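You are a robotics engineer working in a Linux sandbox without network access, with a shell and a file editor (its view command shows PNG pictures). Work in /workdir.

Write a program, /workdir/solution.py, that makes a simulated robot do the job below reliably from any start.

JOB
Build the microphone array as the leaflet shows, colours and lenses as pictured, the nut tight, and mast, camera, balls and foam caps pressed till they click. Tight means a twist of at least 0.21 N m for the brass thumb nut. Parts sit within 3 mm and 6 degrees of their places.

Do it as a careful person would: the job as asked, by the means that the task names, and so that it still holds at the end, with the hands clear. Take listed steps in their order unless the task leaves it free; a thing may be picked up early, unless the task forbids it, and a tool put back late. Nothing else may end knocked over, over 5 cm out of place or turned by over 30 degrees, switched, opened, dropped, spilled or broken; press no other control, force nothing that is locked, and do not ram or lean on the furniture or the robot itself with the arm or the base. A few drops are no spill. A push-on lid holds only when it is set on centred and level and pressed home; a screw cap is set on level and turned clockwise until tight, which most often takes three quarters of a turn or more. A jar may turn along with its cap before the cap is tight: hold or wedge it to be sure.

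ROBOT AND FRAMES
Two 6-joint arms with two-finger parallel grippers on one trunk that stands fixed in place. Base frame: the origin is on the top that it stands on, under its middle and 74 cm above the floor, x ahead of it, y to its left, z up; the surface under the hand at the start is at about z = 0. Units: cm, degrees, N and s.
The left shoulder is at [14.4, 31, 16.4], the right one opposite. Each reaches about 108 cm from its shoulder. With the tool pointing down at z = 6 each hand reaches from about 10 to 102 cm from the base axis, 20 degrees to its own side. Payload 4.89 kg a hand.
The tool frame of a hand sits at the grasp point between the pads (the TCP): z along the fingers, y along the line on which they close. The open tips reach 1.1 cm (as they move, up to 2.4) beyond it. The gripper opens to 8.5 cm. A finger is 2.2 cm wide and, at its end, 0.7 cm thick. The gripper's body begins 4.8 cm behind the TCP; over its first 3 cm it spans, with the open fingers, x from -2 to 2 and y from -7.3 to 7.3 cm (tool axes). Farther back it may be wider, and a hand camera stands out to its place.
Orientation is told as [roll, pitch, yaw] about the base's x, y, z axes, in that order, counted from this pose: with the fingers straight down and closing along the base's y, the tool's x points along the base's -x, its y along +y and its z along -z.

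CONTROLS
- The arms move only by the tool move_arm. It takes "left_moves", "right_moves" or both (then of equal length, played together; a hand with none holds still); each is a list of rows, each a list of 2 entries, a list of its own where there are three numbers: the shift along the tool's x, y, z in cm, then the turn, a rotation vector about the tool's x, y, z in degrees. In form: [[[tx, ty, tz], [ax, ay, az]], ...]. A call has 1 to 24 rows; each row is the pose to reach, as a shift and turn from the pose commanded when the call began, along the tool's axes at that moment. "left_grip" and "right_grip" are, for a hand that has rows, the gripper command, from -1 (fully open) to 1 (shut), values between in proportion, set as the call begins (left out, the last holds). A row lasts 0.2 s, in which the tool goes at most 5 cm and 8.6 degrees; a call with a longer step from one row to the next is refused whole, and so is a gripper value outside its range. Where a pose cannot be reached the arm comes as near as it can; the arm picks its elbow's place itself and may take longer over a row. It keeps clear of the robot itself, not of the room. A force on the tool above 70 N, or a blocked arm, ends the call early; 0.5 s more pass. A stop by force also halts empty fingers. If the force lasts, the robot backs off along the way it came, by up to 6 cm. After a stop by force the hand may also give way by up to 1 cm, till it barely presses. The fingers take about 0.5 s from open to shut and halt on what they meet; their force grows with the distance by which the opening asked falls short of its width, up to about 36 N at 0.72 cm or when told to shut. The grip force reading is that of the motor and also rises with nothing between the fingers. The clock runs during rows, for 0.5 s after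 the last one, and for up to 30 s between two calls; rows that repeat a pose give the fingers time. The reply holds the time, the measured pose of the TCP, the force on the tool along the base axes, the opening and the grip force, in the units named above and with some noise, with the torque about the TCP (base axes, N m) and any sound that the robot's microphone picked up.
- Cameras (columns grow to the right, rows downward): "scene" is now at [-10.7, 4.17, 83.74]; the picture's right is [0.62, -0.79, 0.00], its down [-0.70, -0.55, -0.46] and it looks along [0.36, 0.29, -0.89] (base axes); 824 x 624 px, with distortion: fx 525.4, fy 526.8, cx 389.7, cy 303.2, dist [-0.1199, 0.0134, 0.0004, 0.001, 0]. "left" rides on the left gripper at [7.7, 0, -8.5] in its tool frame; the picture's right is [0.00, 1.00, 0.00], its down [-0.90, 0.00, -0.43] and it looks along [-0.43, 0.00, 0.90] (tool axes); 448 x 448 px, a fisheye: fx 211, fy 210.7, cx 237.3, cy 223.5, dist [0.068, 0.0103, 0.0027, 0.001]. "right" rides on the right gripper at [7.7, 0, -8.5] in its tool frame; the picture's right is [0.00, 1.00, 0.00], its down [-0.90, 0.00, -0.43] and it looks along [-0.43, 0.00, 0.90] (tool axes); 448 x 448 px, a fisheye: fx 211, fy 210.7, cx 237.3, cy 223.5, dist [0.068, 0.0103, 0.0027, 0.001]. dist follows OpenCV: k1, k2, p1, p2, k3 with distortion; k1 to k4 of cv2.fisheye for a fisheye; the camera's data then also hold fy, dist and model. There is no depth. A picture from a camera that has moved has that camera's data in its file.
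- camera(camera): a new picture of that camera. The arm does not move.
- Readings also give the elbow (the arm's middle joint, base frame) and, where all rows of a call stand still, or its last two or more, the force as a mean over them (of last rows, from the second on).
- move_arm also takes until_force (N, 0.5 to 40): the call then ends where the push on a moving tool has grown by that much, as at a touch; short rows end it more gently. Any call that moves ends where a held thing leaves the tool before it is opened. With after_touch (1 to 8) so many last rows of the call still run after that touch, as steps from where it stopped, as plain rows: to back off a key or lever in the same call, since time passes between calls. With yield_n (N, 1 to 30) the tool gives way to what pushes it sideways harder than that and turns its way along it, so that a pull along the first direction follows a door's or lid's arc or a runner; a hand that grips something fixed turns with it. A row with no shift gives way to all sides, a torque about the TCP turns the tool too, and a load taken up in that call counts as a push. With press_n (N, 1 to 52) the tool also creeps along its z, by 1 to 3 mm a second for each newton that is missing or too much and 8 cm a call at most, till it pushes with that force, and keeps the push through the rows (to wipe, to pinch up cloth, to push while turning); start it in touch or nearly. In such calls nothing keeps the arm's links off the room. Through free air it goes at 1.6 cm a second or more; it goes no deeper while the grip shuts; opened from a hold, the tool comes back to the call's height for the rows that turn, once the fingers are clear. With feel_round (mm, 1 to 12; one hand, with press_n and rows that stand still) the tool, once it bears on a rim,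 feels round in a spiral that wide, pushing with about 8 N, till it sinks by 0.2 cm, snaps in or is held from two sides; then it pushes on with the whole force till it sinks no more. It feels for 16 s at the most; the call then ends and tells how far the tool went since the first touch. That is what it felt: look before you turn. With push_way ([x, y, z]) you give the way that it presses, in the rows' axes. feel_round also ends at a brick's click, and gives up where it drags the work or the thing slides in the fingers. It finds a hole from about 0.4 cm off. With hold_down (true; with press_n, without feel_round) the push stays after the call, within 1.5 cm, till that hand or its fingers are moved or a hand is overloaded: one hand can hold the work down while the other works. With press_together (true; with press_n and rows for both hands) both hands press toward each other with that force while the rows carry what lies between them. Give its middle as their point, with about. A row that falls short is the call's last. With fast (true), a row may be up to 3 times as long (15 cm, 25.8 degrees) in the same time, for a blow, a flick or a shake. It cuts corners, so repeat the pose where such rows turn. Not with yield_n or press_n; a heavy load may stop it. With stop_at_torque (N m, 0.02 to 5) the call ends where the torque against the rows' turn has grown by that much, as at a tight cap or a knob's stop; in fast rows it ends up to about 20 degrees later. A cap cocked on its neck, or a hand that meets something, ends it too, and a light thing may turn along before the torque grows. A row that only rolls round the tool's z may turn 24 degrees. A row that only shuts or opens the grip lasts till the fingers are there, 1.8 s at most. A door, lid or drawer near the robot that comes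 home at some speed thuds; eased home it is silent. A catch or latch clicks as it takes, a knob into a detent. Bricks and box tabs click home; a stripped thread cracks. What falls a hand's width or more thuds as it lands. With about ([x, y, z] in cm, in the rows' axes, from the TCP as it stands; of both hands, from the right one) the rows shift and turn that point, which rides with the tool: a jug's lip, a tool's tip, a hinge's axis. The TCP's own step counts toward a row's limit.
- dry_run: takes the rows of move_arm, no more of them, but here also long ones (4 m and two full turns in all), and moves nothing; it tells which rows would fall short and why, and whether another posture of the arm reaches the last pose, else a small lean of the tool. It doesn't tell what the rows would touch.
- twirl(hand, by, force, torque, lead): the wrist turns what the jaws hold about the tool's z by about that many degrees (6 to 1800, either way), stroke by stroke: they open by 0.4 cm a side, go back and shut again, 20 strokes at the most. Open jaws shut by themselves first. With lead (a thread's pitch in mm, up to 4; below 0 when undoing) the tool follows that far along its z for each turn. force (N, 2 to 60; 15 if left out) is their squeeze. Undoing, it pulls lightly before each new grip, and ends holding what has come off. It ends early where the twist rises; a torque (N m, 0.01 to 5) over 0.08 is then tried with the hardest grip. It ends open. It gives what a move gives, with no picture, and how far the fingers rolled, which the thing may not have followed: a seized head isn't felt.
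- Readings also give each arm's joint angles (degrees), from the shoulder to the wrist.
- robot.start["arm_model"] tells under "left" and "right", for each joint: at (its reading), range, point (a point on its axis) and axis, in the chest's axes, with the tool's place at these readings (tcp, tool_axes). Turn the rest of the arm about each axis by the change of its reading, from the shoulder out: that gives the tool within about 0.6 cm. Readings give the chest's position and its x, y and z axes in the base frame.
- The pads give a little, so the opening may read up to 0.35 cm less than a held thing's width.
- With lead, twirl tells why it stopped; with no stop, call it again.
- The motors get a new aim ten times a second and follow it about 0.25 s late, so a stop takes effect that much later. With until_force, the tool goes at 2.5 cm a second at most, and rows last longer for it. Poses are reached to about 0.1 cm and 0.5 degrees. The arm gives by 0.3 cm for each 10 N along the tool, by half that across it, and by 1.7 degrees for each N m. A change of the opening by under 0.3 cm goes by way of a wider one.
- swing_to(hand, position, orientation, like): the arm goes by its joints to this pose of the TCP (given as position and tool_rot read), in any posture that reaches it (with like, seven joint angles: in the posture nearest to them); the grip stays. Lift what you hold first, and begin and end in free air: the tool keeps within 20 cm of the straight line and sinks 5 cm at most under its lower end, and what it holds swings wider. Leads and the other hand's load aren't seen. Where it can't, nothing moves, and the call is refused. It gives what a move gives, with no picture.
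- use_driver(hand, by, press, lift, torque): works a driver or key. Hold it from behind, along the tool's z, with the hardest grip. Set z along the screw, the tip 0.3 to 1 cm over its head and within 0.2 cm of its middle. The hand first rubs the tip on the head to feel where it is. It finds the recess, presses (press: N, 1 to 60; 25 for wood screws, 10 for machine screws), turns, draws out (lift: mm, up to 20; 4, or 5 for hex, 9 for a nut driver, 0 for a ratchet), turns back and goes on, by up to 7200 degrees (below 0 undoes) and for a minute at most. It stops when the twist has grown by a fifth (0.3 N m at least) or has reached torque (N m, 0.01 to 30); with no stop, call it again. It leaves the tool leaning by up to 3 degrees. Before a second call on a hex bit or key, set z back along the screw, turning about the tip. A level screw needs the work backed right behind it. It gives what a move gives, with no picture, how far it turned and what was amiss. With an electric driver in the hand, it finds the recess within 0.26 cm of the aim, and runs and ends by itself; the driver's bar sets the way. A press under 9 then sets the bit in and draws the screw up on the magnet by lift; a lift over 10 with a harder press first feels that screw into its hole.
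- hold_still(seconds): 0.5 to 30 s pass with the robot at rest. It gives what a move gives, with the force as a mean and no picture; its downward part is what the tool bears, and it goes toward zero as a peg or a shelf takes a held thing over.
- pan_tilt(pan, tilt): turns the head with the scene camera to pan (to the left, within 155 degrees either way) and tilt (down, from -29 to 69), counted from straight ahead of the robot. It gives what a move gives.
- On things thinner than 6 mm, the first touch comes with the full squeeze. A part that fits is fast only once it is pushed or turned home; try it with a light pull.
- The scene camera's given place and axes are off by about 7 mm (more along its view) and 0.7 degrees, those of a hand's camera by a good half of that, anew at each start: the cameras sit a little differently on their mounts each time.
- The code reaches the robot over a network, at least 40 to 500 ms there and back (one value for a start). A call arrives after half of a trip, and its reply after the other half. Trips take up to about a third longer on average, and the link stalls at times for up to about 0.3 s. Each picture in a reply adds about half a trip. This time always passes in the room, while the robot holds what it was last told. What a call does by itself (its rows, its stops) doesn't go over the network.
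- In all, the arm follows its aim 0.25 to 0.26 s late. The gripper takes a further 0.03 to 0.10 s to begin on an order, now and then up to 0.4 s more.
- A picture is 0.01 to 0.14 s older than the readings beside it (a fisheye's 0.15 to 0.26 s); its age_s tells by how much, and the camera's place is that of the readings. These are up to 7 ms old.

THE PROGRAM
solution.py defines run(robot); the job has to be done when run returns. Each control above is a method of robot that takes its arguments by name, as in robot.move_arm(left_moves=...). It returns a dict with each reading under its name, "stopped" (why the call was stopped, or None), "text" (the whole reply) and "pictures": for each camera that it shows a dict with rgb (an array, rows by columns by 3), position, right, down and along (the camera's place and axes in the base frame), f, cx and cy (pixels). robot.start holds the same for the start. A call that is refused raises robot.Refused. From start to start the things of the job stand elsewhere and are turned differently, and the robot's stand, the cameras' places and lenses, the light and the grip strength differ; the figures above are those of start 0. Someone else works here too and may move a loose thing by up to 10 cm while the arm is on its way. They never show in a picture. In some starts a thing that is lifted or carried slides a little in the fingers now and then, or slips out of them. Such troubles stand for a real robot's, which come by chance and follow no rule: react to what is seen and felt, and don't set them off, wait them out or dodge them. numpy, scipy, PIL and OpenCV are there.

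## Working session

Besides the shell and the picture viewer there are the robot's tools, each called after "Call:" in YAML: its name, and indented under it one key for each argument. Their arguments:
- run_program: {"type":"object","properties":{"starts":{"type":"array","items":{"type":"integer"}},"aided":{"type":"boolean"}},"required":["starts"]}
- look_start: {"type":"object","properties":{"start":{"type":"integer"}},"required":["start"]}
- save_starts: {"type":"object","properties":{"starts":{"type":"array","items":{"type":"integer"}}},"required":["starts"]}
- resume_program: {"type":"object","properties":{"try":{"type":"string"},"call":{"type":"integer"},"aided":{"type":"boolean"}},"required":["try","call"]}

Start 0 reads:
t: 0.0
left_position: [39.88, 50.96, 33.79]
left_tool_rot: [0.0, 0.0, 0.0]
left_contact_force: [-0.2, -0.5, 0.0]
left_moment: [-0.02, 0.02, 0.02]
left_grip_width: 8.53
left_finger_force: 0.0
left_joint angles: [-37.3, -23.2, 0.0, 109.5, 86.3, 90.0, -37.3]
left_elbow: [-6.99, 31.63, 55.63]
right_position: [38.39, 5.97, 31.74]
right_tool_rot: [0.0, 0.0, 0.0]
right_contact_force: [-0.6, -1.2, 0.3]
right_moment: [-0.03, -0.03, 0.02]
right_grip_width: 8.52
right_finger_force: 0.1
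right_joint angles: [42.6, 9.7, 0.0, 83.7, 93.5, 90.0, 42.6]
right_elbow: [11.04, -36.48, 58.61]
chest position: [0.0, 0.01, 16.4]
chest axes: [[1.0, 0.0, 0.0], [0.0, 1.0, 0.0], [0.0, 0.0, 1.0]]
head pan, tilt: [38.2, 62.6]
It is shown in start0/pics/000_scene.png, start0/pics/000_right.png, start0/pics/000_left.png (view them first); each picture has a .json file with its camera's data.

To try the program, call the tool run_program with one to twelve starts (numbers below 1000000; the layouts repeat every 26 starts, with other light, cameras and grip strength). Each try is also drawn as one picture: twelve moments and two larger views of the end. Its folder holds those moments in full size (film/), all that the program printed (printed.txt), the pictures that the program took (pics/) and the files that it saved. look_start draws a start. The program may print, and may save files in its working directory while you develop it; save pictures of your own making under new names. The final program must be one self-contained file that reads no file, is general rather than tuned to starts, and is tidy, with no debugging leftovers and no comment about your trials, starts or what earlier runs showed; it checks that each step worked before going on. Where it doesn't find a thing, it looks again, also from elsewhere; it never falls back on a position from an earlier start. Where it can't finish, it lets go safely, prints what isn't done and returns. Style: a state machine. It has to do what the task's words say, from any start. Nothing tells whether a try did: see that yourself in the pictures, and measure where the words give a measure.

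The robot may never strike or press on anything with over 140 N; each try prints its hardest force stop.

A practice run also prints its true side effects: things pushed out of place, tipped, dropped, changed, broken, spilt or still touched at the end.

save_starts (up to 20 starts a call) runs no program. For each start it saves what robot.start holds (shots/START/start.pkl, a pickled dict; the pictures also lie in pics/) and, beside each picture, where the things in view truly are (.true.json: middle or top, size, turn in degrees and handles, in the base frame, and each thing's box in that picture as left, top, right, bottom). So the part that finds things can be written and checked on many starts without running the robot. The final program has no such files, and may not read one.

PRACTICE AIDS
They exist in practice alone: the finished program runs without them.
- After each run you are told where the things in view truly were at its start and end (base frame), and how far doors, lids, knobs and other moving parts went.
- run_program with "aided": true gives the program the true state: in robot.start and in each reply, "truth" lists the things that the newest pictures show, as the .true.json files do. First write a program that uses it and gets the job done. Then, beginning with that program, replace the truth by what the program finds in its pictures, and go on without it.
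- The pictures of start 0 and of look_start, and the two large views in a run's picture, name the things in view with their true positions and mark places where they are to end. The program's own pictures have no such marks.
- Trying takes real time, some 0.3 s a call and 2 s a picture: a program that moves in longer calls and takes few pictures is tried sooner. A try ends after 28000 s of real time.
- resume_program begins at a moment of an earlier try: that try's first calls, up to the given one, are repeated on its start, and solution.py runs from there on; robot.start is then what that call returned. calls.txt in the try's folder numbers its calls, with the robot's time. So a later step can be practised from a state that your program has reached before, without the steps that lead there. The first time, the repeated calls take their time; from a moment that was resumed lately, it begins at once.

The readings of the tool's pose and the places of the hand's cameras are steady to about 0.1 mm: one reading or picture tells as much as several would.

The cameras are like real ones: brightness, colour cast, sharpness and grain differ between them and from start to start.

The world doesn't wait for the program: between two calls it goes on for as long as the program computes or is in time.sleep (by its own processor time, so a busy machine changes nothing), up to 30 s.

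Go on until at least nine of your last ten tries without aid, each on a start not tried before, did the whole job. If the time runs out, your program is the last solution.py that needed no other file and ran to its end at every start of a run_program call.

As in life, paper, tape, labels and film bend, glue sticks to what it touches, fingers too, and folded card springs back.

```bash
cd /workdir; ls -laR . | head -50; cat start0/pics/*.json; nproc; free -g; python3 -c "import cv2, numpy, scipy; print(cv2.__version__, numpy.__version__, scipy.__version__)"; pip list 2>/dev/null
```

```text
.:
total 16
drwxr-xr-x  4 agent agent 4096 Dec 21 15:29 .
drwxr-xr-x 22 root  root  4096 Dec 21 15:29 ..
drwxr-xr-x  2 agent agent 4096 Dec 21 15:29 pics
drwxr-xr-x  3 agent agent 4096 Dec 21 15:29 start0

./pics:
total 8
drwxr-xr-x 2 agent agent 4096 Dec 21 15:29 .
drwxr-xr-x 4 agent agent 4096 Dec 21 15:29 ..

./start0:
total 12
drwxr-xr-x 3 agent agent 4096 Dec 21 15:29 .
drwxr-xr-x 4 agent agent 4096 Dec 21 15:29 ..
drwxr-xr-x 2 agent agent 4096 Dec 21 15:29 pics

./start0/pics:
total 1352
drwxr-xr-x 2 agent agent   4096 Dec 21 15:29 .
drwxr-xr-x 3 agent agent   4096 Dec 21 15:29 ..
-rw-r--r-- 1 agent agent    264 Jan  1  1970 000_left.json
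-rw-r--r-- 1 agent agent 269339 Jan  1  1970 000_left.png
-rw-r--r-- 1 agent agent    261 Jan  1  1970 000_right.json
-rw-r--r-- 1 agent agent 280604 Jan  1  1970 000_right.png
-rw-r--r-- 1 agent agent    270 Jan  1  1970 000_scene.json
-rw-r--r-- 1 agent agent 810436 Jan  1  1970 000_scene.png
{"position": [32.22, 50.93, 42.28], "right": [0.0004, 1.0, 0.001], "down": [0.9026, -0.0008, 0.4304], "along": [0.4304, 0.0008, -0.9026], "f": 211.0, "cx": 237.3, "cy": 223.5, "fy": 210.7, "dist": [0.068, 0.0103, 0.0027, 0.001], "model": "fisheye", "age_s": 0.242}{"position": [30.63, 5.9, 40.2], "right": [0.0004, 1.0, 0.0014], "down": [0.9023, -0.001, 0.4313], "along": [0.4313, 0.0012, -0.9023], "f": 211.0, "cx": 237.3, "cy": 223.5, "fy": 210.7, "dist": [0.068, 0.0103, 0.0027, 0.001], "model": "fisheye", "age_s": 0.215}{"position": [-10.7, 4.17, 83.74], "right": [0.619, -0.7854, 0.0], "down": [-0.6971, -0.5495, -0.4606], "along": [0.3618, 0.2852, -0.8876], "f": 525.4, "cx": 389.7, "cy": 303.2, "fy": 526.8, "dist": [-0.1199, 0.0134, 0.0004, 0.001, 0], "model": "radial", "age_s": 0.046}2
               total        used        free      shared  buff/cache   available
Mem:               3           0           3           0           0           3
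Swap:              0           0           0
4.12.0 2.3.5 1.16.1
```

View /workdir/start0/pics/000_scene.png

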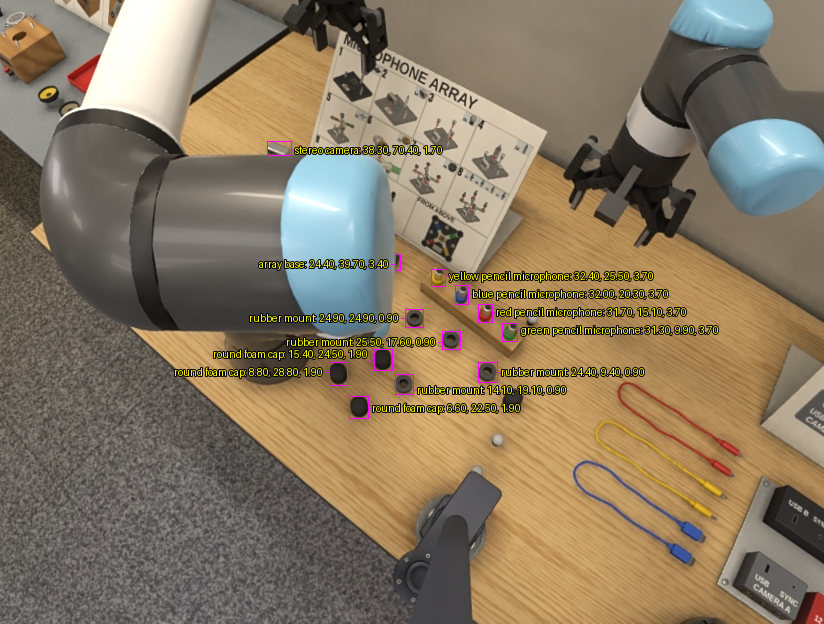

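View /workdir/start0/pics/000_right.png

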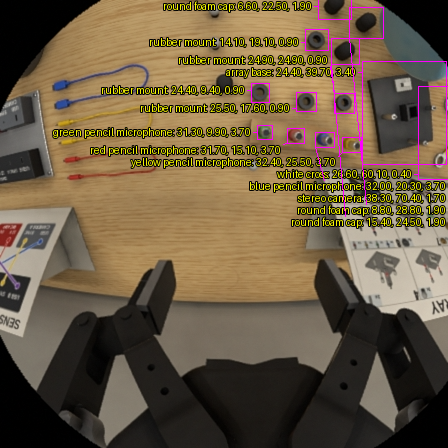

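View /workdir/start0/pics/000_left.png

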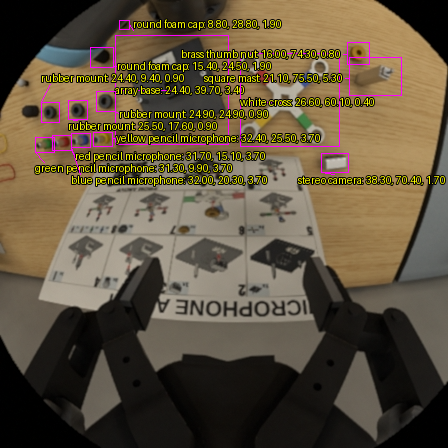

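Call:
save_starts:
  starts: [0,1,2,3,4,5,6,7,8,9,10,11,12]

```text
shots/0: start.pkl, pics/000_scene.true.json, pics/000_right.true.json, pics/000_left.true.json
shots/1: start.pkl, pics/000_scene.true.json, pics/000_right.true.json, pics/000_left.true.json
shots/2: start.pkl, pics/000_scene.true.json, pics/000_right.true.json, pics/000_left.true.json
shots/3: start.pkl, pics/000_scene.true.json, pics/000_right.true.json, pics/000_left.true.json
shots/4: start.pkl, pics/000_scene.true.json, pics/000_right.true.json, pics/000_left.true.json
shots/5: start.pkl, pics/000_scene.true.json, pics/000_right.true.json, pics/000_left.true.json
shots/6: start.pkl, pics/000_scene.true.json, pics/000_right.true.json, pics/000_left.true.json
shots/7: start.pkl, pics/000_scene.true.json, pics/000_right.true.json, pics/000_left.true.json
shots/8: start.pkl, pics/000_scene.true.json, pics/000_right.true.json, pics/000_left.true.json
shots/9: start.pkl, pics/000_scene.true.json, pics/000_right.true.json, pics/000_left.true.json
shots/10: start.pkl, pics/000_scene.true.json, pics/000_right.true.json, pics/000_left.true.json
shots/11: start.pkl, pics/000_scene.true.json, pics/000_right.true.json, pics/000_left.true.json
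shots/12: start.pkl, pics/000_scene.true.json, pics/000_right.true.json, pics/000_left.true.json
```

Call:
look_start:
  start: 1

```text
t: 0.0
left_position: [29.31, 76.85, 25.88]
left_tool_rot: [0.0, 0.0, 0.0]
left_contact_force: [0.2, -0.5, -0.7]
left_moment: [-0.01, -0.02, -0.01]
left_grip_width: 8.53
left_finger_force: 0.1
left_joint angles: [-74.8, -11.8, 0.0, 113.4, 101.7, 90.0, -74.8]
left_elbow: [4.08, 33.6, 58.0]
right_position: [38.57, 4.83, 31.23]
right_tool_rot: [0.0, 0.0, 0.0]
right_contact_force: [0.3, -0.4, 0.4]
right_moment: [-0.04, 0.02, 0.03]
right_grip_width: 8.53
right_finger_force: 0.0
right_joint angles: [41.6, 8.6, 0.0, 85.8, 94.4, 90.0, 41.6]
right_elbow: [10.52, -37.35, 58.42]
chest position: [0.01, 0.0, 16.41]
chest axes: [[1.0, 0.0, 0.0], [0.0, 1.0, 0.0], [0.0, 0.0, 1.0]]
pictures: runs/002_start1/pics/000_scene.png, runs/002_start1/pics/000_right.png, runs/002_start1/pics/000_left.png
```

```bash
cd /workdir; for f in shots/0/pics/*.true.json; do echo $f; cat $f; echo; done; python3 -c "
import pickle
d=pickle.load(open('shots/0/start.pkl','rb'))
for k,v in d.items():
    if k!='pictures': print(k, ':', v)
for k,v in d['pictures'].items():
    print(k, {a:(b if a!='rgb' else b.shape) for a,b in v.items()})
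"
```

```text
shots/0/pics/000_left.true.json
{"time_s": 0.0, "things": [{"name": "array base", "centre": [24.4, 39.7, 3.4], "size": [15.0, 15.0, 6.7], "yaw": -71.0, "tilt": 0, "foot_top_z": [0.0, 6.7], "box": [115, 35, 228, 144]}, {"name": "white cross", "centre": [26.6, 60.1, 0.4], "size": [16.6, 16.6, 0.8], "yaw": 0.0, "tilt": 0, "foot_top_z": [0.0, 0.8], "box": [240, 53, 339, 146]}, {"name": "rubber mount", "centre": [24.9, 24.9, 0.9], "size": [3.0, 3.0, 1.8], "yaw": -94.0, "tilt": 0, "foot_top_z": [0.0, 1.8], "box": [96, 91, 115, 111]}, {"name": "red pencil microphone", "centre": [31.7, 15.1, 3.7], "size": [2.2, 2.2, 6.2], "yaw": -94.0, "tilt": 0, "foot_top_z": [0.6, 6.8], "box": [52, 135, 71, 150]}, {"name": "rubber mount", "centre": [14.1, 19.1, 0.9], "size": [3.0, 3.0, 1.8], "yaw": -76.0, "tilt": 0, "foot_top_z": [0.0, 1.8]}, {"name": "yellow pencil microphone", "centre": [32.4, 25.5, 3.7], "size": [2.2, 2.2, 6.2], "yaw": -94.0, "tilt": 0, "foot_top_z": [0.6, 6.8], "box": [93, 132, 112, 146]}, {"name": "rubber mount", "centre": [25.5, 17.6, 0.9], "size": [3.0, 3.0, 1.8], "yaw": -100.0, "tilt": 0, "foot_top_z": [0.0, 1.8], "box": [68, 100, 87, 119]}, {"name": "green pencil microphone", "centre": [31.3, 9.9, 3.7], "size": [2.2, 2.2, 6.2], "yaw": -94.0, "tilt": 0, "foot_top_z": [0.6, 6.8], "box": [35, 137, 54, 152]}, {"name": "rubber mount", "centre": [24.4, 9.4, 0.9], "size": [3.0, 3.0, 1.8], "yaw": -83.0, "tilt": 0, "foot_top_z": [0.0, 1.8], "box": [41, 102, 59, 122]}, {"name": "blue pencil microphone", "centre": [32.0, 20.3, 3.7], "size": [2.2, 2.2, 6.2], "yaw": -94.0, "tilt": 0, "foot_top_z": [0.6, 6.8], "box": [71, 133, 90, 147]}, {"name": "square mast", "centre": [21.1, 75.5, 5.3], "size": [2.0, 2.0, 10.6], "yaw": -101.0, "tilt": 0, "foot_top_z": [0.0, 10.6],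 "box": [349, 57, 401, 95]}, {"name": "brass thumb nut", "centre": [16.0, 74.3, 0.8], "size": [3.0, 3.0, 1.5], "yaw": -106.0, "tilt": 0, "foot_top_z": [0.0, 1.5], "box": [347, 42, 369, 64]}, {"name": "stereo camera", "centre": [38.3, 70.4, 1.7], "size": [4.8, 2.4, 3.4], "yaw": -81.0, "tilt": 0, "foot_top_z": [0.0, 3.4], "box": [321, 153, 348, 172]}, {"name": "round foam cap", "centre": [8.8, 28.8, 1.9], "size": [2.9, 2.9, 3.7], "yaw": -72.0, "tilt": 0, "foot_top_z": [0.0, 3.7], "box": [119, 20, 129, 29]}, {"name": "round foam cap", "centre": [15.4, 24.5, 1.9], "size": [2.9, 2.9, 3.7], "yaw": -73.0, "tilt": 0, "foot_top_z": [0.0, 3.7], "box": [90, 47, 113, 67]}, {"name": "round foam cap", "centre": [6.6, 22.5, 1.9], "size": [2.9, 2.9, 3.7], "yaw": -65.0, "tilt": 0, "foot_top_z": [0.0, 3.7]}]}
shots/0/pics/000_right.true.json
{"time_s": 0.0, "things": [{"name": "array base", "centre": [24.4, 39.7, 3.4], "size": [15.0, 15.0, 6.7], "yaw": -71.0, "tilt": 0, "foot_top_z": [0.0, 6.7], "box": [362, 61, 446, 164]}, {"name": "white cross", "centre": [26.6, 60.1, 0.4], "size": [16.6, 16.6, 0.8], "yaw": 0.0, "tilt": 0, "foot_top_z": [0.0, 0.8], "box": [418, 86, 496, 179]}, {"name": "rubber mount", "centre": [24.9, 24.9, 0.9], "size": [3.0, 3.0, 1.8], "yaw": -94.0, "tilt": 0, "foot_top_z": [0.0, 1.8], "box": [334, 93, 354, 113]}, {"name": "red pencil microphone", "centre": [31.7, 15.1, 3.7], "size": [2.2, 2.2, 6.2], "yaw": -94.0, "tilt": 0, "foot_top_z": [0.6, 6.8], "box": [287, 128, 304, 143]}, {"name": "rubber mount", "centre": [14.1, 19.1, 0.9], "size": [3.0, 3.0, 1.8], "yaw": -76.0, "tilt": 0, "foot_top_z": [0.0, 1.8], "box": [305, 29, 328, 50]}, {"name": "yellow pencil microphone", "centre": [32.4, 25.5, 3.7], "size": [2.2, 2.2, 6.2], "yaw": -94.0, "tilt": 0, "foot_top_z": [0.6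, 6.8], "box": [342, 137, 361, 152]}, {"name": "rubber mount", "centre": [25.5, 17.6, 0.9], "size": [3.0, 3.0, 1.8], "yaw": -100.0, "tilt": 0, "foot_top_z": [0.0, 1.8], "box": [296, 92, 316, 111]}, {"name": "green pencil microphone", "centre": [31.3, 9.9, 3.7], "size": [2.2, 2.2, 6.2], "yaw": -94.0, "tilt": 0, "foot_top_z": [0.6, 6.8], "box": [257, 125, 272, 139]}, {"name": "rubber mount", "centre": [24.4, 9.4, 0.9], "size": [3.0, 3.0, 1.8], "yaw": -83.0, "tilt": 0, "foot_top_z": [0.0, 1.8], "box": [251, 83, 269, 102]}, {"name": "blue pencil microphone", "centre": [32.0, 20.3, 3.7], "size": [2.2, 2.2, 6.2], "yaw": -94.0, "tilt": 0, "foot_top_z": [0.6, 6.8], "box": [315, 132, 334, 147]}, {"name": "square mast", "centre": [21.1, 75.5, 5.3], "size": [2.0, 2.0, 10.6], "yaw": -101.0, "tilt": 0, "foot_top_z": [0.0, 10.6]}, {"name": "brass thumb nut", "centre": [16.0, 74.3, 0.8], "size": [3.0, 3.0, 1.5], "yaw": -106.0, "tilt": 0, "foot_top_z": [0.0, 1.5]}, {"name": "stereo camera", "centre": [38.3, 70.4, 1.7], "size": [4.8, 2.4, 3.4], "yaw": -81.0, "tilt": 0, "foot_top_z": [0.0, 3.4], "box": [466, 179, 486, 195]}, {"name": "round foam cap", "centre": [8.8, 28.8, 1.9], "size": [2.9, 2.9, 3.7], "yaw": -72.0, "tilt": 0, "foot_top_z": [0.0, 3.7], "box": [349, 7, 383, 38]}, {"name": "round foam cap", "centre": [15.4, 24.5, 1.9], "size": [2.9, 2.9, 3.7], "yaw": -73.0, "tilt": 0, "foot_top_z": [0.0, 3.7], "box": [331, 38, 359, 64]}, {"name": "round foam cap", "centre": [6.6, 22.5, 1.9], "size": [2.9, 2.9, 3.7], "yaw": -65.0, "tilt": 0, "foot_top_z": [0.0, 3.7], "box": [318, -10, 351, 19]}]}
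shots/0/pics/000_scene.true.json
{"time_s": 0.0, "things": [{"name": "array base", "centre": [24.4, 39.7, 3.4], "size": [15.0, 15.0, 6.7], "yaw": -71.0, "tilt": 0, "foot_top_z": [0.0, 6.7], "box": [395, 254, 400, 270]}, {"name": "white cross", "centre": [26.6, 60.1, 0.4], "size": [16.6, 16.6, 0.8], "yaw": 0.0, "tilt": 0, "foot_top_z": [0.0, 0.8]}, {"name": "rubber mount", "centre": [24.9, 24.9, 0.9], "size": [3.0, 3.0, 1.8], "yaw": -94.0, "tilt": 0, "foot_top_z": [0.0, 1.8], "box": [405, 309, 423, 327]}, {"name": "red pencil microphone", "centre": [31.7, 15.1, 3.7], "size": [2.2, 2.2, 6.2], "yaw": -94.0, "tilt": 0, "foot_top_z": [0.6, 6.8], "box": [478, 304, 492, 322]}, {"name": "rubber mount", "centre": [14.1, 19.1, 0.9], "size": [3.0, 3.0, 1.8], "yaw": -76.0, "tilt": 0, "foot_top_z": [0.0, 1.8], "box": [395, 374, 413, 394]}, {"name": "yellow pencil microphone", "centre": [32.4, 25.5, 3.7], "size": [2.2, 2.2, 6.2], "yaw": -94.0, "tilt": 0, "foot_top_z": [0.6, 6.8], "box": [431, 269, 445, 286]}, {"name": "rubber mount", "centre": [25.5, 17.6, 0.9], "size": [3.0, 3.0, 1.8], "yaw": -100.0, "tilt": 0, "foot_top_z": [0.0, 1.8], "box": [442, 331, 460, 349]}, {"name": "green pencil microphone", "centre": [31.3, 9.9, 3.7], "size": [2.2, 2.2, 6.2], "yaw": -94.0, "tilt": 0, "foot_top_z": [0.6, 6.8], "box": [502, 323, 517, 341]}, {"name": "rubber mount", "centre": [24.4, 9.4, 0.9], "size": [3.0, 3.0, 1.8], "yaw": -83.0, "tilt": 0, "foot_top_z": [0.0, 1.8], "box": [478, 362, 497, 382]}, {"name": "blue pencil microphone", "centre": [32.0, 20.3, 3.7], "size": [2.2, 2.2, 6.2], "yaw": -94.0, "tilt": 0, "foot_top_z": [0.6, 6.8], "box": [455, 285, 468, 304]}, {"name": "square mast", "centre": [21.1, 75.5, 5.3], "size": [2.0, 2.0, 10.6], "yaw": -101.0, "tilt": 0, "foot_top_z": [0.0, 10.6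]}, {"name": "brass thumb nut", "centre": [16.0, 74.3, 0.8], "size": [3.0, 3.0, 1.5], "yaw": -106.0, "tilt": 0, "foot_top_z": [0.0, 1.5]}, {"name": "stereo camera", "centre": [38.3, 70.4, 1.7], "size": [4.8, 2.4, 3.4], "yaw": -81.0, "tilt": 0, "foot_top_z": [0.0, 3.4], "box": [267, 141, 291, 155]}, {"name": "round foam cap", "centre": [8.8, 28.8, 1.9], "size": [2.9, 2.9, 3.7], "yaw": -72.0, "tilt": 0, "foot_top_z": [0.0, 3.7], "box": [329, 362, 347, 385]}, {"name": "round foam cap", "centre": [15.4, 24.5, 1.9], "size": [2.9, 2.9, 3.7], "yaw": -73.0, "tilt": 0, "foot_top_z": [0.0, 3.7], "box": [374, 349, 392, 370]}, {"name": "round foam cap", "centre": [6.6, 22.5, 1.9], "size": [2.9, 2.9, 3.7], "yaw": -65.0, "tilt": 0, "foot_top_z": [0.0, 3.7], "box": [349, 396, 368, 418]}]}
stopped : None
text : t: 0.0
left_position: [39.88, 50.96, 33.79]
left_tool_rot: [0.0, 0.0, 0.0]
left_contact_force: [-0.2, -0.5, 0.0]
left_moment: [-0.02, 0.02, 0.02]
left_grip_width: 8.53
left_finger_force: 0.0
left_joint angles: [-37.3, -23.2, 0.0, 109.5, 86.3, 90.0, -37.3]
left_elbow: [-6.99, 31.63, 55.63]
right_position: [38.39, 5.97, 31.74]
right_tool_rot: [0.0, 0.0, 0.0]
right_contact_force: [-0.6, -1.2, 0.3]
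right_moment: [-0.03, -0.03, 0.02]
right_grip_width: 8.52
right_finger_force: 0.1
right_joint angles: [42.6, 9.7, 0.0, 83.7, 93.5, 90.0, 42.6]
right_elbow: [11.04, -36.48, 58.61]
chest position: [0.0, 0.01, 16.4]
chest axes: [[1.0, 0.0, 0.0], [0.0, 1.0, 0.0], [0.0, 0.0, 1.0]]
head pan, tilt: [38.2, 62.6]
t : 0.0
left_position : [39.88, 50.96, 33.79]
left_tool_rot : [0.0, 0.0, 0.0]
left_contact_force : [-0.2, -0.5, 0.0]
left_moment : [-0.02, 0.02, 0.02]
left_grip_width : 8.53
left_finger_force : 0.0
left_joint angles : [-37.3, -23.2, 0.0, 109.5, 86.3, 90.0, -37.3]
left_elbow : [-6.99, 31.63, 55.63]
right_position : [38.39, 5.97, 31.74]
right_tool_rot : [0.0, 0.0, 0.0]
right_contact_force : [-0.6, -1.2, 0.3]
right_moment : [-0.03, -0.03, 0.02]
right_grip_width : 8.52
right_finger_force : 0.1
right_joint angles : [42.6, 9.7, 0.0, 83.7, 93.5, 90.0, 42.6]
right_elbow : [11.04, -36.48, 58.61]
chest position : [0.0, 0.01, 16.4]
chest axes : [[1.0, 0.0, 0.0], [0.0, 1.0, 0.0], [0.0, 0.0, 1.0]]
head pan, tilt : [38.2, 62.6]
arm_model : {'left': {'at': [-37.32, -23.15, 0.0, 109.46, 86.29, 90.0, -37.32], 'range': [[-170.0, 170.0], [-95.0, 112.0], [0.0, 0.0], [2.0, 164.0], [-66.0, 273.0], [-170.0, 170.0], [-175.0, 175.0]], 'point': [[6.0, 42.0, 0.0], [14.37, 31.03, 0.0], [14.37, 31.03, 0.0], [-6.87, 31.31, 39.08], [24.24, 55.03, 41.61], [31.94, 44.93, 41.61], [39.89, 50.99, 31.6]], 'axis': [[0.0, 0.0, -1.0], [-0.6062, 0.7953, 0.0], [0.0, 0.0, 0.0], [-0.6062, 0.7953, 0.0], [0.6062, -0.7953, 0.0], [0.7953, 0.6062, -0.0002], [0.0001, 0.0002, 1.0]], 'slides': [False, False, False, False, False, False, False], 'tcp': [39.89, 50.99, 17.4], 'tool_axes': [[-1.0, 0.0, 0.0001], [0.0, 1.0, -0.0002], [-0.0001, -0.0002, -1.0]]}, 'right': {'at': [42.58, 9.7, 0.0, 83.74, 93.49, 89.99, 42.58], 'range':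 [[-170.0, 170.0], [-95.0, 112.0], [0.0, 0.0], [2.0, 164.0], [-66.0, 273.0], [-170.0, 170.0], [-175.0, 175.0]], 'point': [[6.0, -42.0, 0.0], [-3.34, -31.84, 0.0], [-3.34, -31.84, 0.0], [10.8, -36.64, 41.9], [39.61, -10.16, 39.54], [31.02, -0.81, 39.54], [38.39, 5.96, 29.55]], 'axis': [[0.0, 0.0, 1.0], [-0.6766, 0.7363, 0.0], [0.0, 0.0, 0.0], [-0.6766, 0.7363, 0.0], [0.6766, -0.7363, 0.0], [-0.7363, -0.6766, -0.0008], [0.0005, 0.0006, -1.0]], 'slides': [False, False, False, False, False, False, False], 'tcp': [38.4, 5.97, 15.34], 'tool_axes': [[-1.0, 0.0001, -0.0005], [0.0001, 1.0, 0.0006], [0.0005, 0.0006, -1.0]]}}
scene {'position': array([-10.7 ,   4.17,  83.74]), 'right': array([ 0.619 , -0.7854,  0.    ]), 'down': array([-0.6971, -0.5495, -0.4606]), 'along': array([ 0.3618,  0.2852, -0.8876]), 'f': 525.4, 'cx': 389.7, 'cy': 303.2, 'fy': 526.8, 'dist': array([-0.1199,  0.0134,  0.0004,  0.001 ,  0.    ]), 'model': 'radial', 'age_s': 0.046, 'rgb': (624, 824, 3)}
right {'position': array([30.63,  5.9 , 40.2 ]), 'right': array([4.0e-04, 1.0e+00, 1.4e-03]), 'down': array([ 0.9023, -0.001 ,  0.4313]), 'along': array([ 0.4313,  0.0012, -0.9023]), 'f': 211.0, 'cx': 237.3, 'cy': 223.5, 'fy': 210.7, 'dist': array([0.068 , 0.0103, 0.0027, 0.001 ]), 'model': 'fisheye', 'age_s': 0.215, 'rgb': (448, 448, 3)}
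left {'position': array([32.22, 50.93, 42.28]), 'right': array([4.e-04, 1.e+00, 1.e-03]), 'down': array([ 9.026e-01, -8.000e-04,  4.304e-01]), 'along': array([ 4.304e-01,  8.000e-04, -9.026e-01]), 'f': 211.0, 'cx': 237.3, 'cy': 223.5, 'fy': 210.7, 'dist': array([0.068 , 0.0103, 0.0027, 0.001 ]), 'model': 'fisheye', 'age_s': 0.242, 'rgb': (448, 448, 3)}
```

View /workdir/runs/002_start1/pics/000_scene.png

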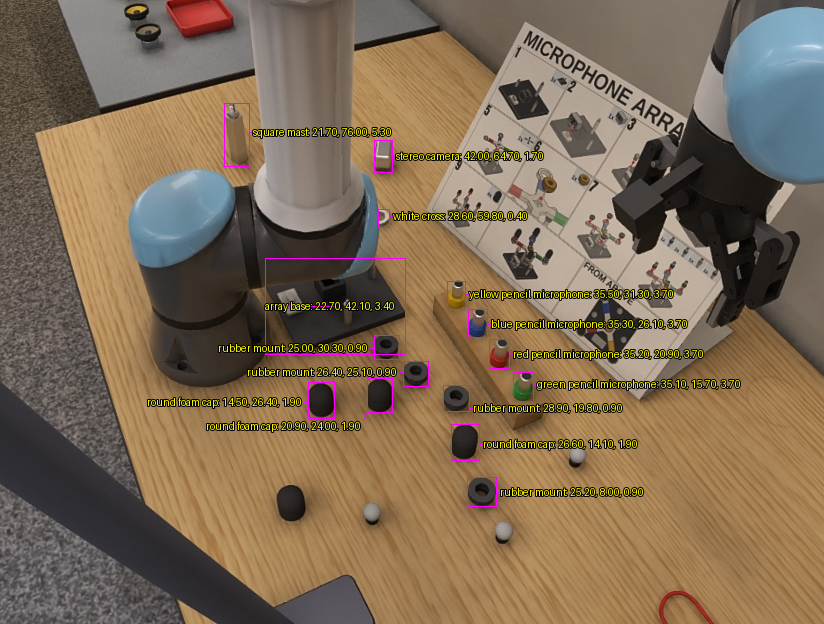

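Call:
save_starts:
  starts: [13,14,15,16,17,18,19,20,21,22,23,24,25]

```text
shots/13: start.pkl, pics/000_scene.true.json, pics/000_right.true.json, pics/000_left.true.json
shots/14: start.pkl, pics/000_scene.true.json, pics/000_right.true.json, pics/000_left.true.json
shots/15: start.pkl, pics/000_scene.true.json, pics/000_right.true.json, pics/000_left.true.json
shots/16: start.pkl, pics/000_scene.true.json, pics/000_right.true.json, pics/000_left.true.json
shots/17: start.pkl, pics/000_scene.true.json, pics/000_right.true.json, pics/000_left.true.json
shots/18: start.pkl, pics/000_scene.true.json, pics/000_right.true.json, pics/000_left.true.json
shots/19: start.pkl, pics/000_scene.true.json, pics/000_right.true.json, pics/000_left.true.json
shots/20: start.pkl, pics/000_scene.true.json, pics/000_right.true.json, pics/000_left.true.json
shots/21: start.pkl, pics/000_scene.true.json, pics/000_right.true.json, pics/000_left.true.json
shots/22: start.pkl, pics/000_scene.true.json, pics/000_right.true.json, pics/000_left.true.json
shots/23: start.pkl, pics/000_scene.true.json, pics/000_right.true.json, pics/000_left.true.json
shots/24: start.pkl, pics/000_scene.true.json, pics/000_right.true.json, pics/000_left.true.json
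shots/25: start.pkl, pics/000_scene.true.json, pics/000_right.true.json, pics/000_left.true.json
```

```bash
cd /workdir; cat > summ.py <<'E'
import pickle, json, glob, numpy as np
for s in range(26):
    try: d=pickle.load(open(f'shots/{s}/start.pkl','rb'))
    except Exception as e: continue
    th={}
    for c in ['scene','left','right']:
        for t in json.load(open(f'shots/{s}/pics/000_{c}.true.json'))['things']:
            th[(t['name'],tuple(t['centre']))]=t
    p=d['pictures']['scene']
    print(s,'L',d['left_position'],d['left_tool_rot'],'R',d['right_position'],'cam',p['position'],p['f'],p['rgb'].shape,d.get('head pan, tilt'), 'hand f',d['pictures']['left']['f'],d['pictures']['left']['rgb'].shape, d['pictures']['left']['model'], d['arm_model']['left']['point'][0], d['arm_model']['right']['point'][0])
    print('    ', '; '.join(f"{k[0].split()[-1] if 'micro' not in k[0] else k[0].split()[0]} {k[1][0]:.0f},{k[1][1]:.0f}/{t['yaw']:.0f}" for k,t in sorted(th.items())))
E
sleep 20; python3 summ.py
```

```text
0 L [39.88, 50.96, 33.79] [0.0, 0.0, 0.0] R [38.39, 5.97, 31.74] cam [-10.7    4.17  83.74] 525.4 (624, 824, 3) [38.2, 62.6] hand f 211.0 (448, 448, 3) fisheye [6.0, 42.0, 0.0] [6.0, -42.0, 0.0]
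     base 24,40/-71; blue 32,20/-94; nut 16,74/-106; green 31,10/-94; red 32,15/-94; cap 7,22/-65; cap 9,29/-72; cap 15,24/-73; mount 14,19/-76; mount 24,9/-83; mount 25,25/-94; mount 26,18/-100; mast 21,76/-101; camera 38,70/-81; cross 27,60/0; yellow 32,26/-94
1 L [29.31, 76.85, 25.88] [0.0, 0.0, 0.0] R [38.57, 4.83, 31.23] cam [ -2.46 -21.86  74.21] 746.8 (624, 824, 3) None hand f 211.0 (448, 448, 3) fisheye [6.0, 42.0, 0.0] [6.0, -42.0, 0.0]
     base 23,42/-92; blue 35,26/-91; nut 28,72/-93; green 35,16/-91; red 35,21/-91; cap 14,26/-77; cap 21,24/-78; cap 27,14/-63; mount 25,30/-102; mount 25,8/-64; mount 26,25/-91; mount 29,20/-61; mast 22,76/-70; camera 42,65/-121; cross 29,60/0; yellow 36,31/-91
2 L [29.43, 76.87, 35.13] [0.0, 0.0, 0.0] R [47.41, 2.23, 27.64] cam [-64.7  -66.86 106.22] 789.0 (624, 824, 3) None hand f 211.0 (448, 448, 3) fisheye [6.0, 42.0, 0.0] [6.0, -42.0, 0.0]
     base 29,40/-85; blue 34,17/-103; nut 23,76/-128; green 31,7/-103; red 32,12/-103; cap 14,30/-72; cap 17,22/-97; cap 24,19/-91; mount 17,37/-75; mount 24,14/-82; mount 25,8/-92; mount 28,29/-100; mast 15,74/-89; camera 37,71/-118; cross 24,60/3; yellow 35,22/-103
3 L [28.09, 76.02, 24.63] [0.0, 0.0, 0.0] R [38.59, 4.54, 31.19] cam [-11.55   4.77  83.55] 448.3 (624, 824, 3) [47.0, 64.3] hand f 211.0 (448, 448, 3) fisheye [6.0, 42.0, 0.0] [6.0, -42.0, 0.0]
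     base 23,42/-99; blue 32,18/-94; nut 17,74/-87; green 31,7/-94; red 31,12/-94; cap 19,22/-96; cap 19,29/-57; cap 20,14/-56; mount 13,17/-84; mount 14,26/-110; mount 35,31/-62; mount 38,6/-79; mast 12,76/-115; camera 43,67/-82; cross 28,60/4; yellow 32,23/-94
4 L [44.94, 64.52, 29.23] [0.0, 0.0, 0.0] R [47.31, 4.02, 26.61] cam [ -4.53 -14.83  82.86] 713.2 (624, 824, 3) None hand f 211.0 (448, 448, 3) fisheye [6.0, 42.0, 0.0] [6.0, -42.0, 0.0]
     base 23,38/-89; blue 31,21/-87; nut 17,76/-118; green 32,10/-87; red 31,16/-87; cap 10,28/-116; cap 12,21/-69; cap 19,25/-109; mount 24,6/-90; mount 25,16/-94; mount 25,25/-88; mount 26,20/-90; mast 10,62/-120; camera 41,65/-95; cross 24,61/-4; yellow 31,26/-87
5 L [42.13, 49.14, 32.84] [0.0, 0.0, 0.0] R [47.41, 2.45, 29.14] cam [ -4.3  -17.    80.99] 598.5 (624, 824, 3) None hand f 211.0 (448, 448, 3) fisheye [6.0, 42.0, 0.0] [6.0, -42.0, 0.0]
     base 28,38/-93; blue 34,20/-90; nut 28,73/-72; green 34,10/-90; red 34,15/-90; cap 9,21/-76; cap 14,16/-87; cap 20,26/-101; mount 14,29/-79; mount 25,7/-95; mount 25,15/-74; mount 26,25/-82; mast 8,66/-105; camera 40,68/-76; cross 22,59/3; yellow 34,25/-90
6 L [29.53, 76.94, 29.05] [0.0, 0.0, 0.0] R [46.97, 6.82, 28.03] cam [ -5.11 -16.27  91.47] 753.7 (624, 824, 3) None hand f 211.0 (448, 448, 3) fisheye [6.0, 42.0, 0.0] [6.0, -42.0, 0.0]
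     base 28,40/-90; blue 33,22/-90; nut 18,75/-113; green 33,11/-90; red 33,16/-90; cap 10,31/-84; cap 11,25/-62; cap 16,20/-73; mount 14,14/-95; mount 16,32/-70; mount 25,22/-106; mount 25,29/-94; mast 11,64/-68; camera 45,74/-95; cross 24,62/4; yellow 33,27/-90
7 L [45.08, 58.53, 30.99] [0.0, 0.0, 0.0] R [38.26, 6.79, 27.23] cam [  5.76 -49.94  45.74] 728.9 (624, 824, 3) None hand f 211.0 (448, 448, 3) fisheye [6.0, 42.0, 0.0] [6.0, -42.0, 0.0]
     base 24,39/-99; blue 32,17/-93; nut 23,74/-107; green 32,7/-93; red 32,12/-93; cap 18,15/-94; cap 20,26/-67; cap 20,20/-72; mount 13,12/-70; mount 25,20/-88; mount 26,15/-93; mount 26,25/-90; mast 13,74/-84; camera 38,72/-128; cross 22,59/0; yellow 32,23/-93
8 L [43.56, 66.9, 34.21] [0.0, 0.0, 0.0] R [65.34, -28.21, 27.19] cam [-26.75 -59.3  117.5 ] 789.0 (624, 824, 3) None hand f 211.0 (448, 448, 3) fisheye [6.0, 42.0, 0.0] [6.0, -42.0, 0.0]
     base 24,39/-78; blue 38,19/-123; nut 24,78/-84; green 33,10/-123; red 35,14/-123; cap 8,23/-124; cap 9,31/-123; cap 19,22/-89; mount 14,17/-124; mount 25,20/-95; mount 26,6/-93; mount 27,26/-90; mast 18,73/-116; camera 36,79/-65; cross 21,60/9; yellow 41,23/-123
9 L [44.28, 53.44, 24.95] [0.0, 0.0, 0.0] R [47.43, 2.19, 30.94] cam [  9.75 -47.59  36.56] 718.4 (624, 824, 3) None hand f 211.0 (448, 448, 3) fisheye [6.0, 42.0, 0.0] [6.0, -42.0, 0.0]
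     base 26,41/-82; blue 35,22/-81; nut 23,78/-113; green 37,12/-81; red 36,17/-81; cap 6,22/-119; cap 17,21/-116; cap 23,28/-104; mount 14,27/-59; mount 26,16/-96; mount 26,20/-95; mount 28,7/-88; mast 10,60/-121; camera 29,76/-88; cross 28,60/0; yellow 34,28/-81
10 L [31.47, 78.69, 29.0] [0.0, 0.0, 0.0] R [38.31, 6.45, 31.19] cam [-10.21   3.78  83.89] 471.4 (624, 824, 3) [33.1, 61.3] hand f 211.0 (448, 448, 3) fisheye [6.0, 42.0, 0.0] [6.0, -42.0, 0.0]
     base 22,40/-82; blue 37,22/-89; nut 15,73/-68; green 37,12/-89; red 37,17/-89; cap 11,21/-66; cap 20,20/-108; cap 24,26/-88; mount 25,14/-74; mount 26,20/-76; mount 30,27/-63; mount 31,14/-121; mast 13,68/-54; camera 26,79/-68; cross 29,60/3; yellow 37,27/-89
11 L [43.97, 50.67, 30.17] [0.0, 0.0, 0.0] R [38.69, 3.09, 33.7] cam [ -1.08 157.48  43.26] 789.0 (624, 824, 3) None hand f 211.0 (448, 448, 3) fisheye [6.0, 42.0, 0.0] [6.0, -42.0, 0.0]
     base 22,38/-90; blue 33,21/-89; nut 35,66/-107; green 33,11/-89; red 33,16/-89; cap 14,18/-61; cap 18,24/-82; cap 23,26/-59; mount 13,13/-89; mount 24,20/-82; mount 27,7/-117; mount 34,34/-73; mast 18,75/-98; camera 27,70/-62; cross 14,58/7; yellow 33,27/-89
12 L [30.81, 77.99, 25.58] [0.0, 0.0, 0.0] R [47.35, 3.25, 30.69] cam [-5.92 -6.7  89.96] 596.9 (624, 824, 3) None hand f 211.0 (448, 448, 3) fisheye [6.0, 42.0, 0.0] [6.0, -42.0, 0.0]
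     base 22,40/-106; blue 31,21/-88; nut 13,60/-53; green 32,10/-88; red 32,15/-88; cap 8,27/-72; cap 12,12/-112; cap 14,28/-94; mount 24,26/-74; mount 25,13/-99; mount 25,8/-89; mount 26,20/-90; mast 9,72/-66; camera 22,78/-53; cross 27,60/1; yellow 31,26/-88
13 L [45.24, 67.0, 30.28] [0.0, 0.0, 0.0] R [38.61, 4.41, 32.98] cam [ -6.92 -15.45  86.75] 782.0 (624, 824, 3) None hand f 211.0 (448, 448, 3) fisheye [6.0, 42.0, 0.0] [6.0, -42.0, 0.0]
     base 22,40/-65; blue 32,18/-80; nut 23,74/-77; green 34,8/-80; red 33,13/-80; cap 10,17/-99; cap 15,26/-102; cap 17,20/-87; mount 24,13/-82; mount 24,20/-98; mount 24,26/-83; mount 25,7/-84; mast 9,70/-88; camera 32,79/-113; cross 26,60/1; yellow 31,23/-80
14 L [51.24, 53.72, 27.64] [0.0, 0.0, 0.0] R [47.45, 1.78, 31.93] cam [-11.98   4.82  83.34] 492.2 (624, 824, 3) [50.1, 66.0] hand f 211.0 (448, 448, 3) fisheye [6.0, 42.0, 0.0] [6.0, -42.0, 0.0]
     base 28,40/-66; blue 33,19/-84; nut 28,77/-98; green 34,8/-84; red 33,14/-84; cap 10,31/-82; cap 14,15/-66; cap 16,22/-101; mount 24,26/-95; mount 24,19/-96; mount 26,8/-94; mount 26,14/-80; mast 17,73/-75; camera 35,67/-120; cross 20,60/-1; yellow 32,24/-84
15 L [31.47, 78.68, 33.98] [0.0, 0.0, 0.0] R [47.48, 0.02, 28.14] cam [-98.33 -49.02  82.32] 789.0 (624, 824, 3) None hand f 211.0 (448, 448, 3) fisheye [6.0, 42.0, 0.0] [6.0, -42.0, 0.0]
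     base 28,42/-87; blue 36,24/-98; nut 37,65/-89; green 35,14/-98; red 36,19/-98; cap 14,33/-74; cap 17,15/-90; cap 18,24/-79; mount 12,12/-79; mount 26,29/-68; mount 27,13/-92; mount 27,22/-98; mast 13,71/-98; camera 37,72/-82; cross 26,62/-1; yellow 37,29/-98
16 L [28.91, 76.51, 35.12] [0.0, 0.0, 0.0] R [65.34, -28.2, 27.18] cam [ 22.79 -79.69  52.07] 744.0 (624, 824, 3) None hand f 211.0 (448, 448, 3) fisheye [6.0, 42.0, 0.0] [6.0, -42.0, 0.0]
     base 26,42/-96; blue 32,23/-85; nut 38,74/-98; green 33,12/-85; red 32,18/-85; cap 8,32/-75; cap 20,26/-96; cap 22,14/-117; mount 14,21/-51; mount 25,28/-91; mount 25,6/-71; mount 26,23/-88; mast 12,73/-95; camera 29,73/-63; cross 27,60/0; yellow 32,28/-85
17 L [31.27, 78.5, 26.29] [0.0, 0.0, 0.0] R [65.36, -28.17, 26.27] cam [-11.39   5.27  83.98] 514.7 (624, 824, 3) [48.9, 60.5] hand f 211.0 (448, 448, 3) fisheye [6.0, 42.0, 0.0] [6.0, -42.0, 0.0]
     base 23,42/-85; blue 35,27/-89; nut 15,73/-61; green 36,16/-89; red 35,22/-89; cap 11,32/-125; cap 23,25/-90; cap 25,12/-85; mount 14,15/-126; mount 14,24/-76; mount 25,30/-104; mount 29,18/-85; mast 15,66/-90; camera 35,73/-117; cross 26,60/0; yellow 35,32/-89
18 L [51.24, 59.44, 33.76] [0.0, 0.0, 0.0] R [46.53, 9.24, 28.46] cam [ -4.   -19.02  78.56] 587.7 (624, 824, 3) None hand f 211.0 (448, 448, 3) fisheye [6.0, 42.0, 0.0] [6.0, -42.0, 0.0]
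     base 30,41/-79; blue 33,22/-87; nut 39,72/-125; green 33,12/-87; red 33,17/-87; cap 8,14/-121; cap 16,36/-119; cap 18,20/-101; mount 26,19/-82; mount 27,28/-81; mount 27,14/-100; mount 39,19/-84; mast 6,68/-93; camera 30,76/-78; cross 22,61/9; yellow 32,27/-87
19 L [54.88, 59.42, 26.69] [0.0, 0.0, 0.0] R [38.41, 5.65, 34.71] cam [ -5.39 117.64  39.66] 775.4 (624, 824, 3) None hand f 211.0 (448, 448, 3) fisheye [6.0, 42.0, 0.0] [6.0, -42.0, 0.0]
     base 24,40/-109; blue 41,33/-92; nut 17,61/-79; green 41,23/-92; red 41,28/-92; cap 10,22/-127; cap 13,13/-68; cap 18,26/-86; mount 25,22/-76; mount 32,24/-90; mount 35,16/-61; mount 38,8/-62; mast 12,68/-96; camera 36,76/-81; cross 30,61/-6; yellow 41,39/-92
20 L [45.05, 60.37, 27.67] [0.0, 0.0, 0.0] R [47.05, 6.35, 24.42] cam [ 16.21 -47.91  42.94] 675.5 (624, 824, 3) None hand f 211.0 (448, 448, 3) fisheye [6.0, 42.0, 0.0] [6.0, -42.0, 0.0]
     base 26,41/-80; blue 33,21/-95; nut 27,74/-74; green 32,11/-95; red 33,16/-95; cap 5,26/-76; cap 13,23/-111; cap 19,27/-79; mount 14,17/-58; mount 25,21/-98; mount 26,10/-67; mount 26,26/-89; mast 21,79/-81; camera 35,69/-81; cross 23,62/1; yellow 34,26/-95
21 L [34.41, 50.13, 29.81] [0.0, 0.0, -0.1] R [47.21, 5.01, 26.75] cam [  5.34 -13.79  91.05] 636.7 (624, 824, 3) None hand f 211.0 (448, 448, 3) fisheye [6.0, 42.0, 0.0] [6.0, -42.0, 0.0]
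     base 28,41/-93; blue 35,23/-76; nut 16,71/-97; green 38,13/-76; red 37,18/-76; cap 11,28/-91; cap 18,23/-119; cap 20,12/-89; mount 14,16/-99; mount 25,29/-73; mount 27,13/-110; mount 27,20/-74; mast 5,68/-91; camera 38,77/-81; cross 29,62/-4; yellow 34,28/-76
22 L [29.75, 77.14, 29.7] [0.0, 0.0, 0.0] R [47.44, 1.67, 32.09] cam [-91.42 -86.4  158.34] 789.0 (624, 824, 3) None hand f 211.0 (448, 448, 3) fisheye [6.0, 42.0, 0.0] [6.0, -42.0, 0.0]
     base 28,39/-92; blue 33,20/-87; nut 25,77/-82; green 34,10/-87; red 33,15/-87; cap 9,29/-65; cap 16,31/-71; cap 21,25/-96; mount 12,5/-96; mount 13,22/-127; mount 25,18/-57; mount 26,26/-85; mast 18,72/-102; camera 33,74/-93; cross 26,59/-11; yellow 33,25/-87
23 L [43.96, 47.55, 28.38] [0.0, 0.0, 0.0] R [65.32, -28.19, 27.18] cam [-63.92 -79.32 141.95] 789.0 (624, 824, 3) None hand f 211.0 (448, 448, 3) fisheye [6.0, 42.0, 0.0] [6.0, -42.0, 0.0]
     base 23,39/-79; blue 35,19/-69; nut 39,68/-81; green 39,9/-69; red 37,14/-69; cap 8,19/-95; cap 11,32/-94; cap 18,25/-60; mount 13,18/-88; mount 25,15/-107; mount 27,26/-85; mount 38,30/-91; mast 6,62/-109; camera 28,76/-59; cross 21,59/-8; yellow 33,24/-69
24 L [46.58, 55.51, 29.86] [0.0, 0.0, 0.0] R [47.42, 1.94, 31.11] cam [ 18.04 129.52  32.41] 765.7 (624, 824, 3) None hand f 211.0 (448, 448, 3) fisheye [6.0, 42.0, 0.0] [6.0, -42.0, 0.0]
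     base 25,41/-102; blue 34,20/-78; nut 16,76/-63; green 36,10/-78; red 35,15/-78; cap 12,15/-53; cap 18,26/-107; cap 19,20/-92; mount 25,14/-91; mount 25,21/-106; mount 26,26/-88; mount 27,8/-78; mast 12,62/-91; camera 30,78/-110; cross 25,62/0; yellow 33,26/-78
25 L [30.13, 77.42, 33.52] [0.0, 0.0, 0.0] R [65.35, -28.19, 27.2] cam [-11.66   5.4   83.91] 523.2 (624, 824, 3) [51.2, 61.1] hand f 211.0 (448, 448, 3) fisheye [6.0, 42.0, 0.0] [6.0, -42.0, 0.0]
     base 24,45/-88; blue 32,23/-95; nut 24,82/-99; green 31,12/-95; red 32,18/-95; cap 12,22/-52; cap 15,34/-76; cap 20,34/-96; mount 14,28/-53; mount 25,26/-71; mount 25,18/-73; mount 35,34/-80; mast 16,78/-53; camera 38,80/-120; cross 20,65/8; yellow 33,28/-95
```

```bash
cd /workdir; python3 -c "
import pickle, cv2, numpy as np
ims=[]
for s in [4,7,9,13,19,24]:
    d=pickle.load(open(f'shots/{s}/start.pkl','rb'))
    ims.append(cv2.resize(d['pictures']['scene']['rgb'][:,:,::-1],None,fx=0.8,fy=0.8,interpolation=cv2.INTER_AREA))
m=np.vstack([np.hstack(ims[:3]),np.hstack(ims[3:])])
cv2.imwrite('m.png',m)
"
```

```text
(no output)
```

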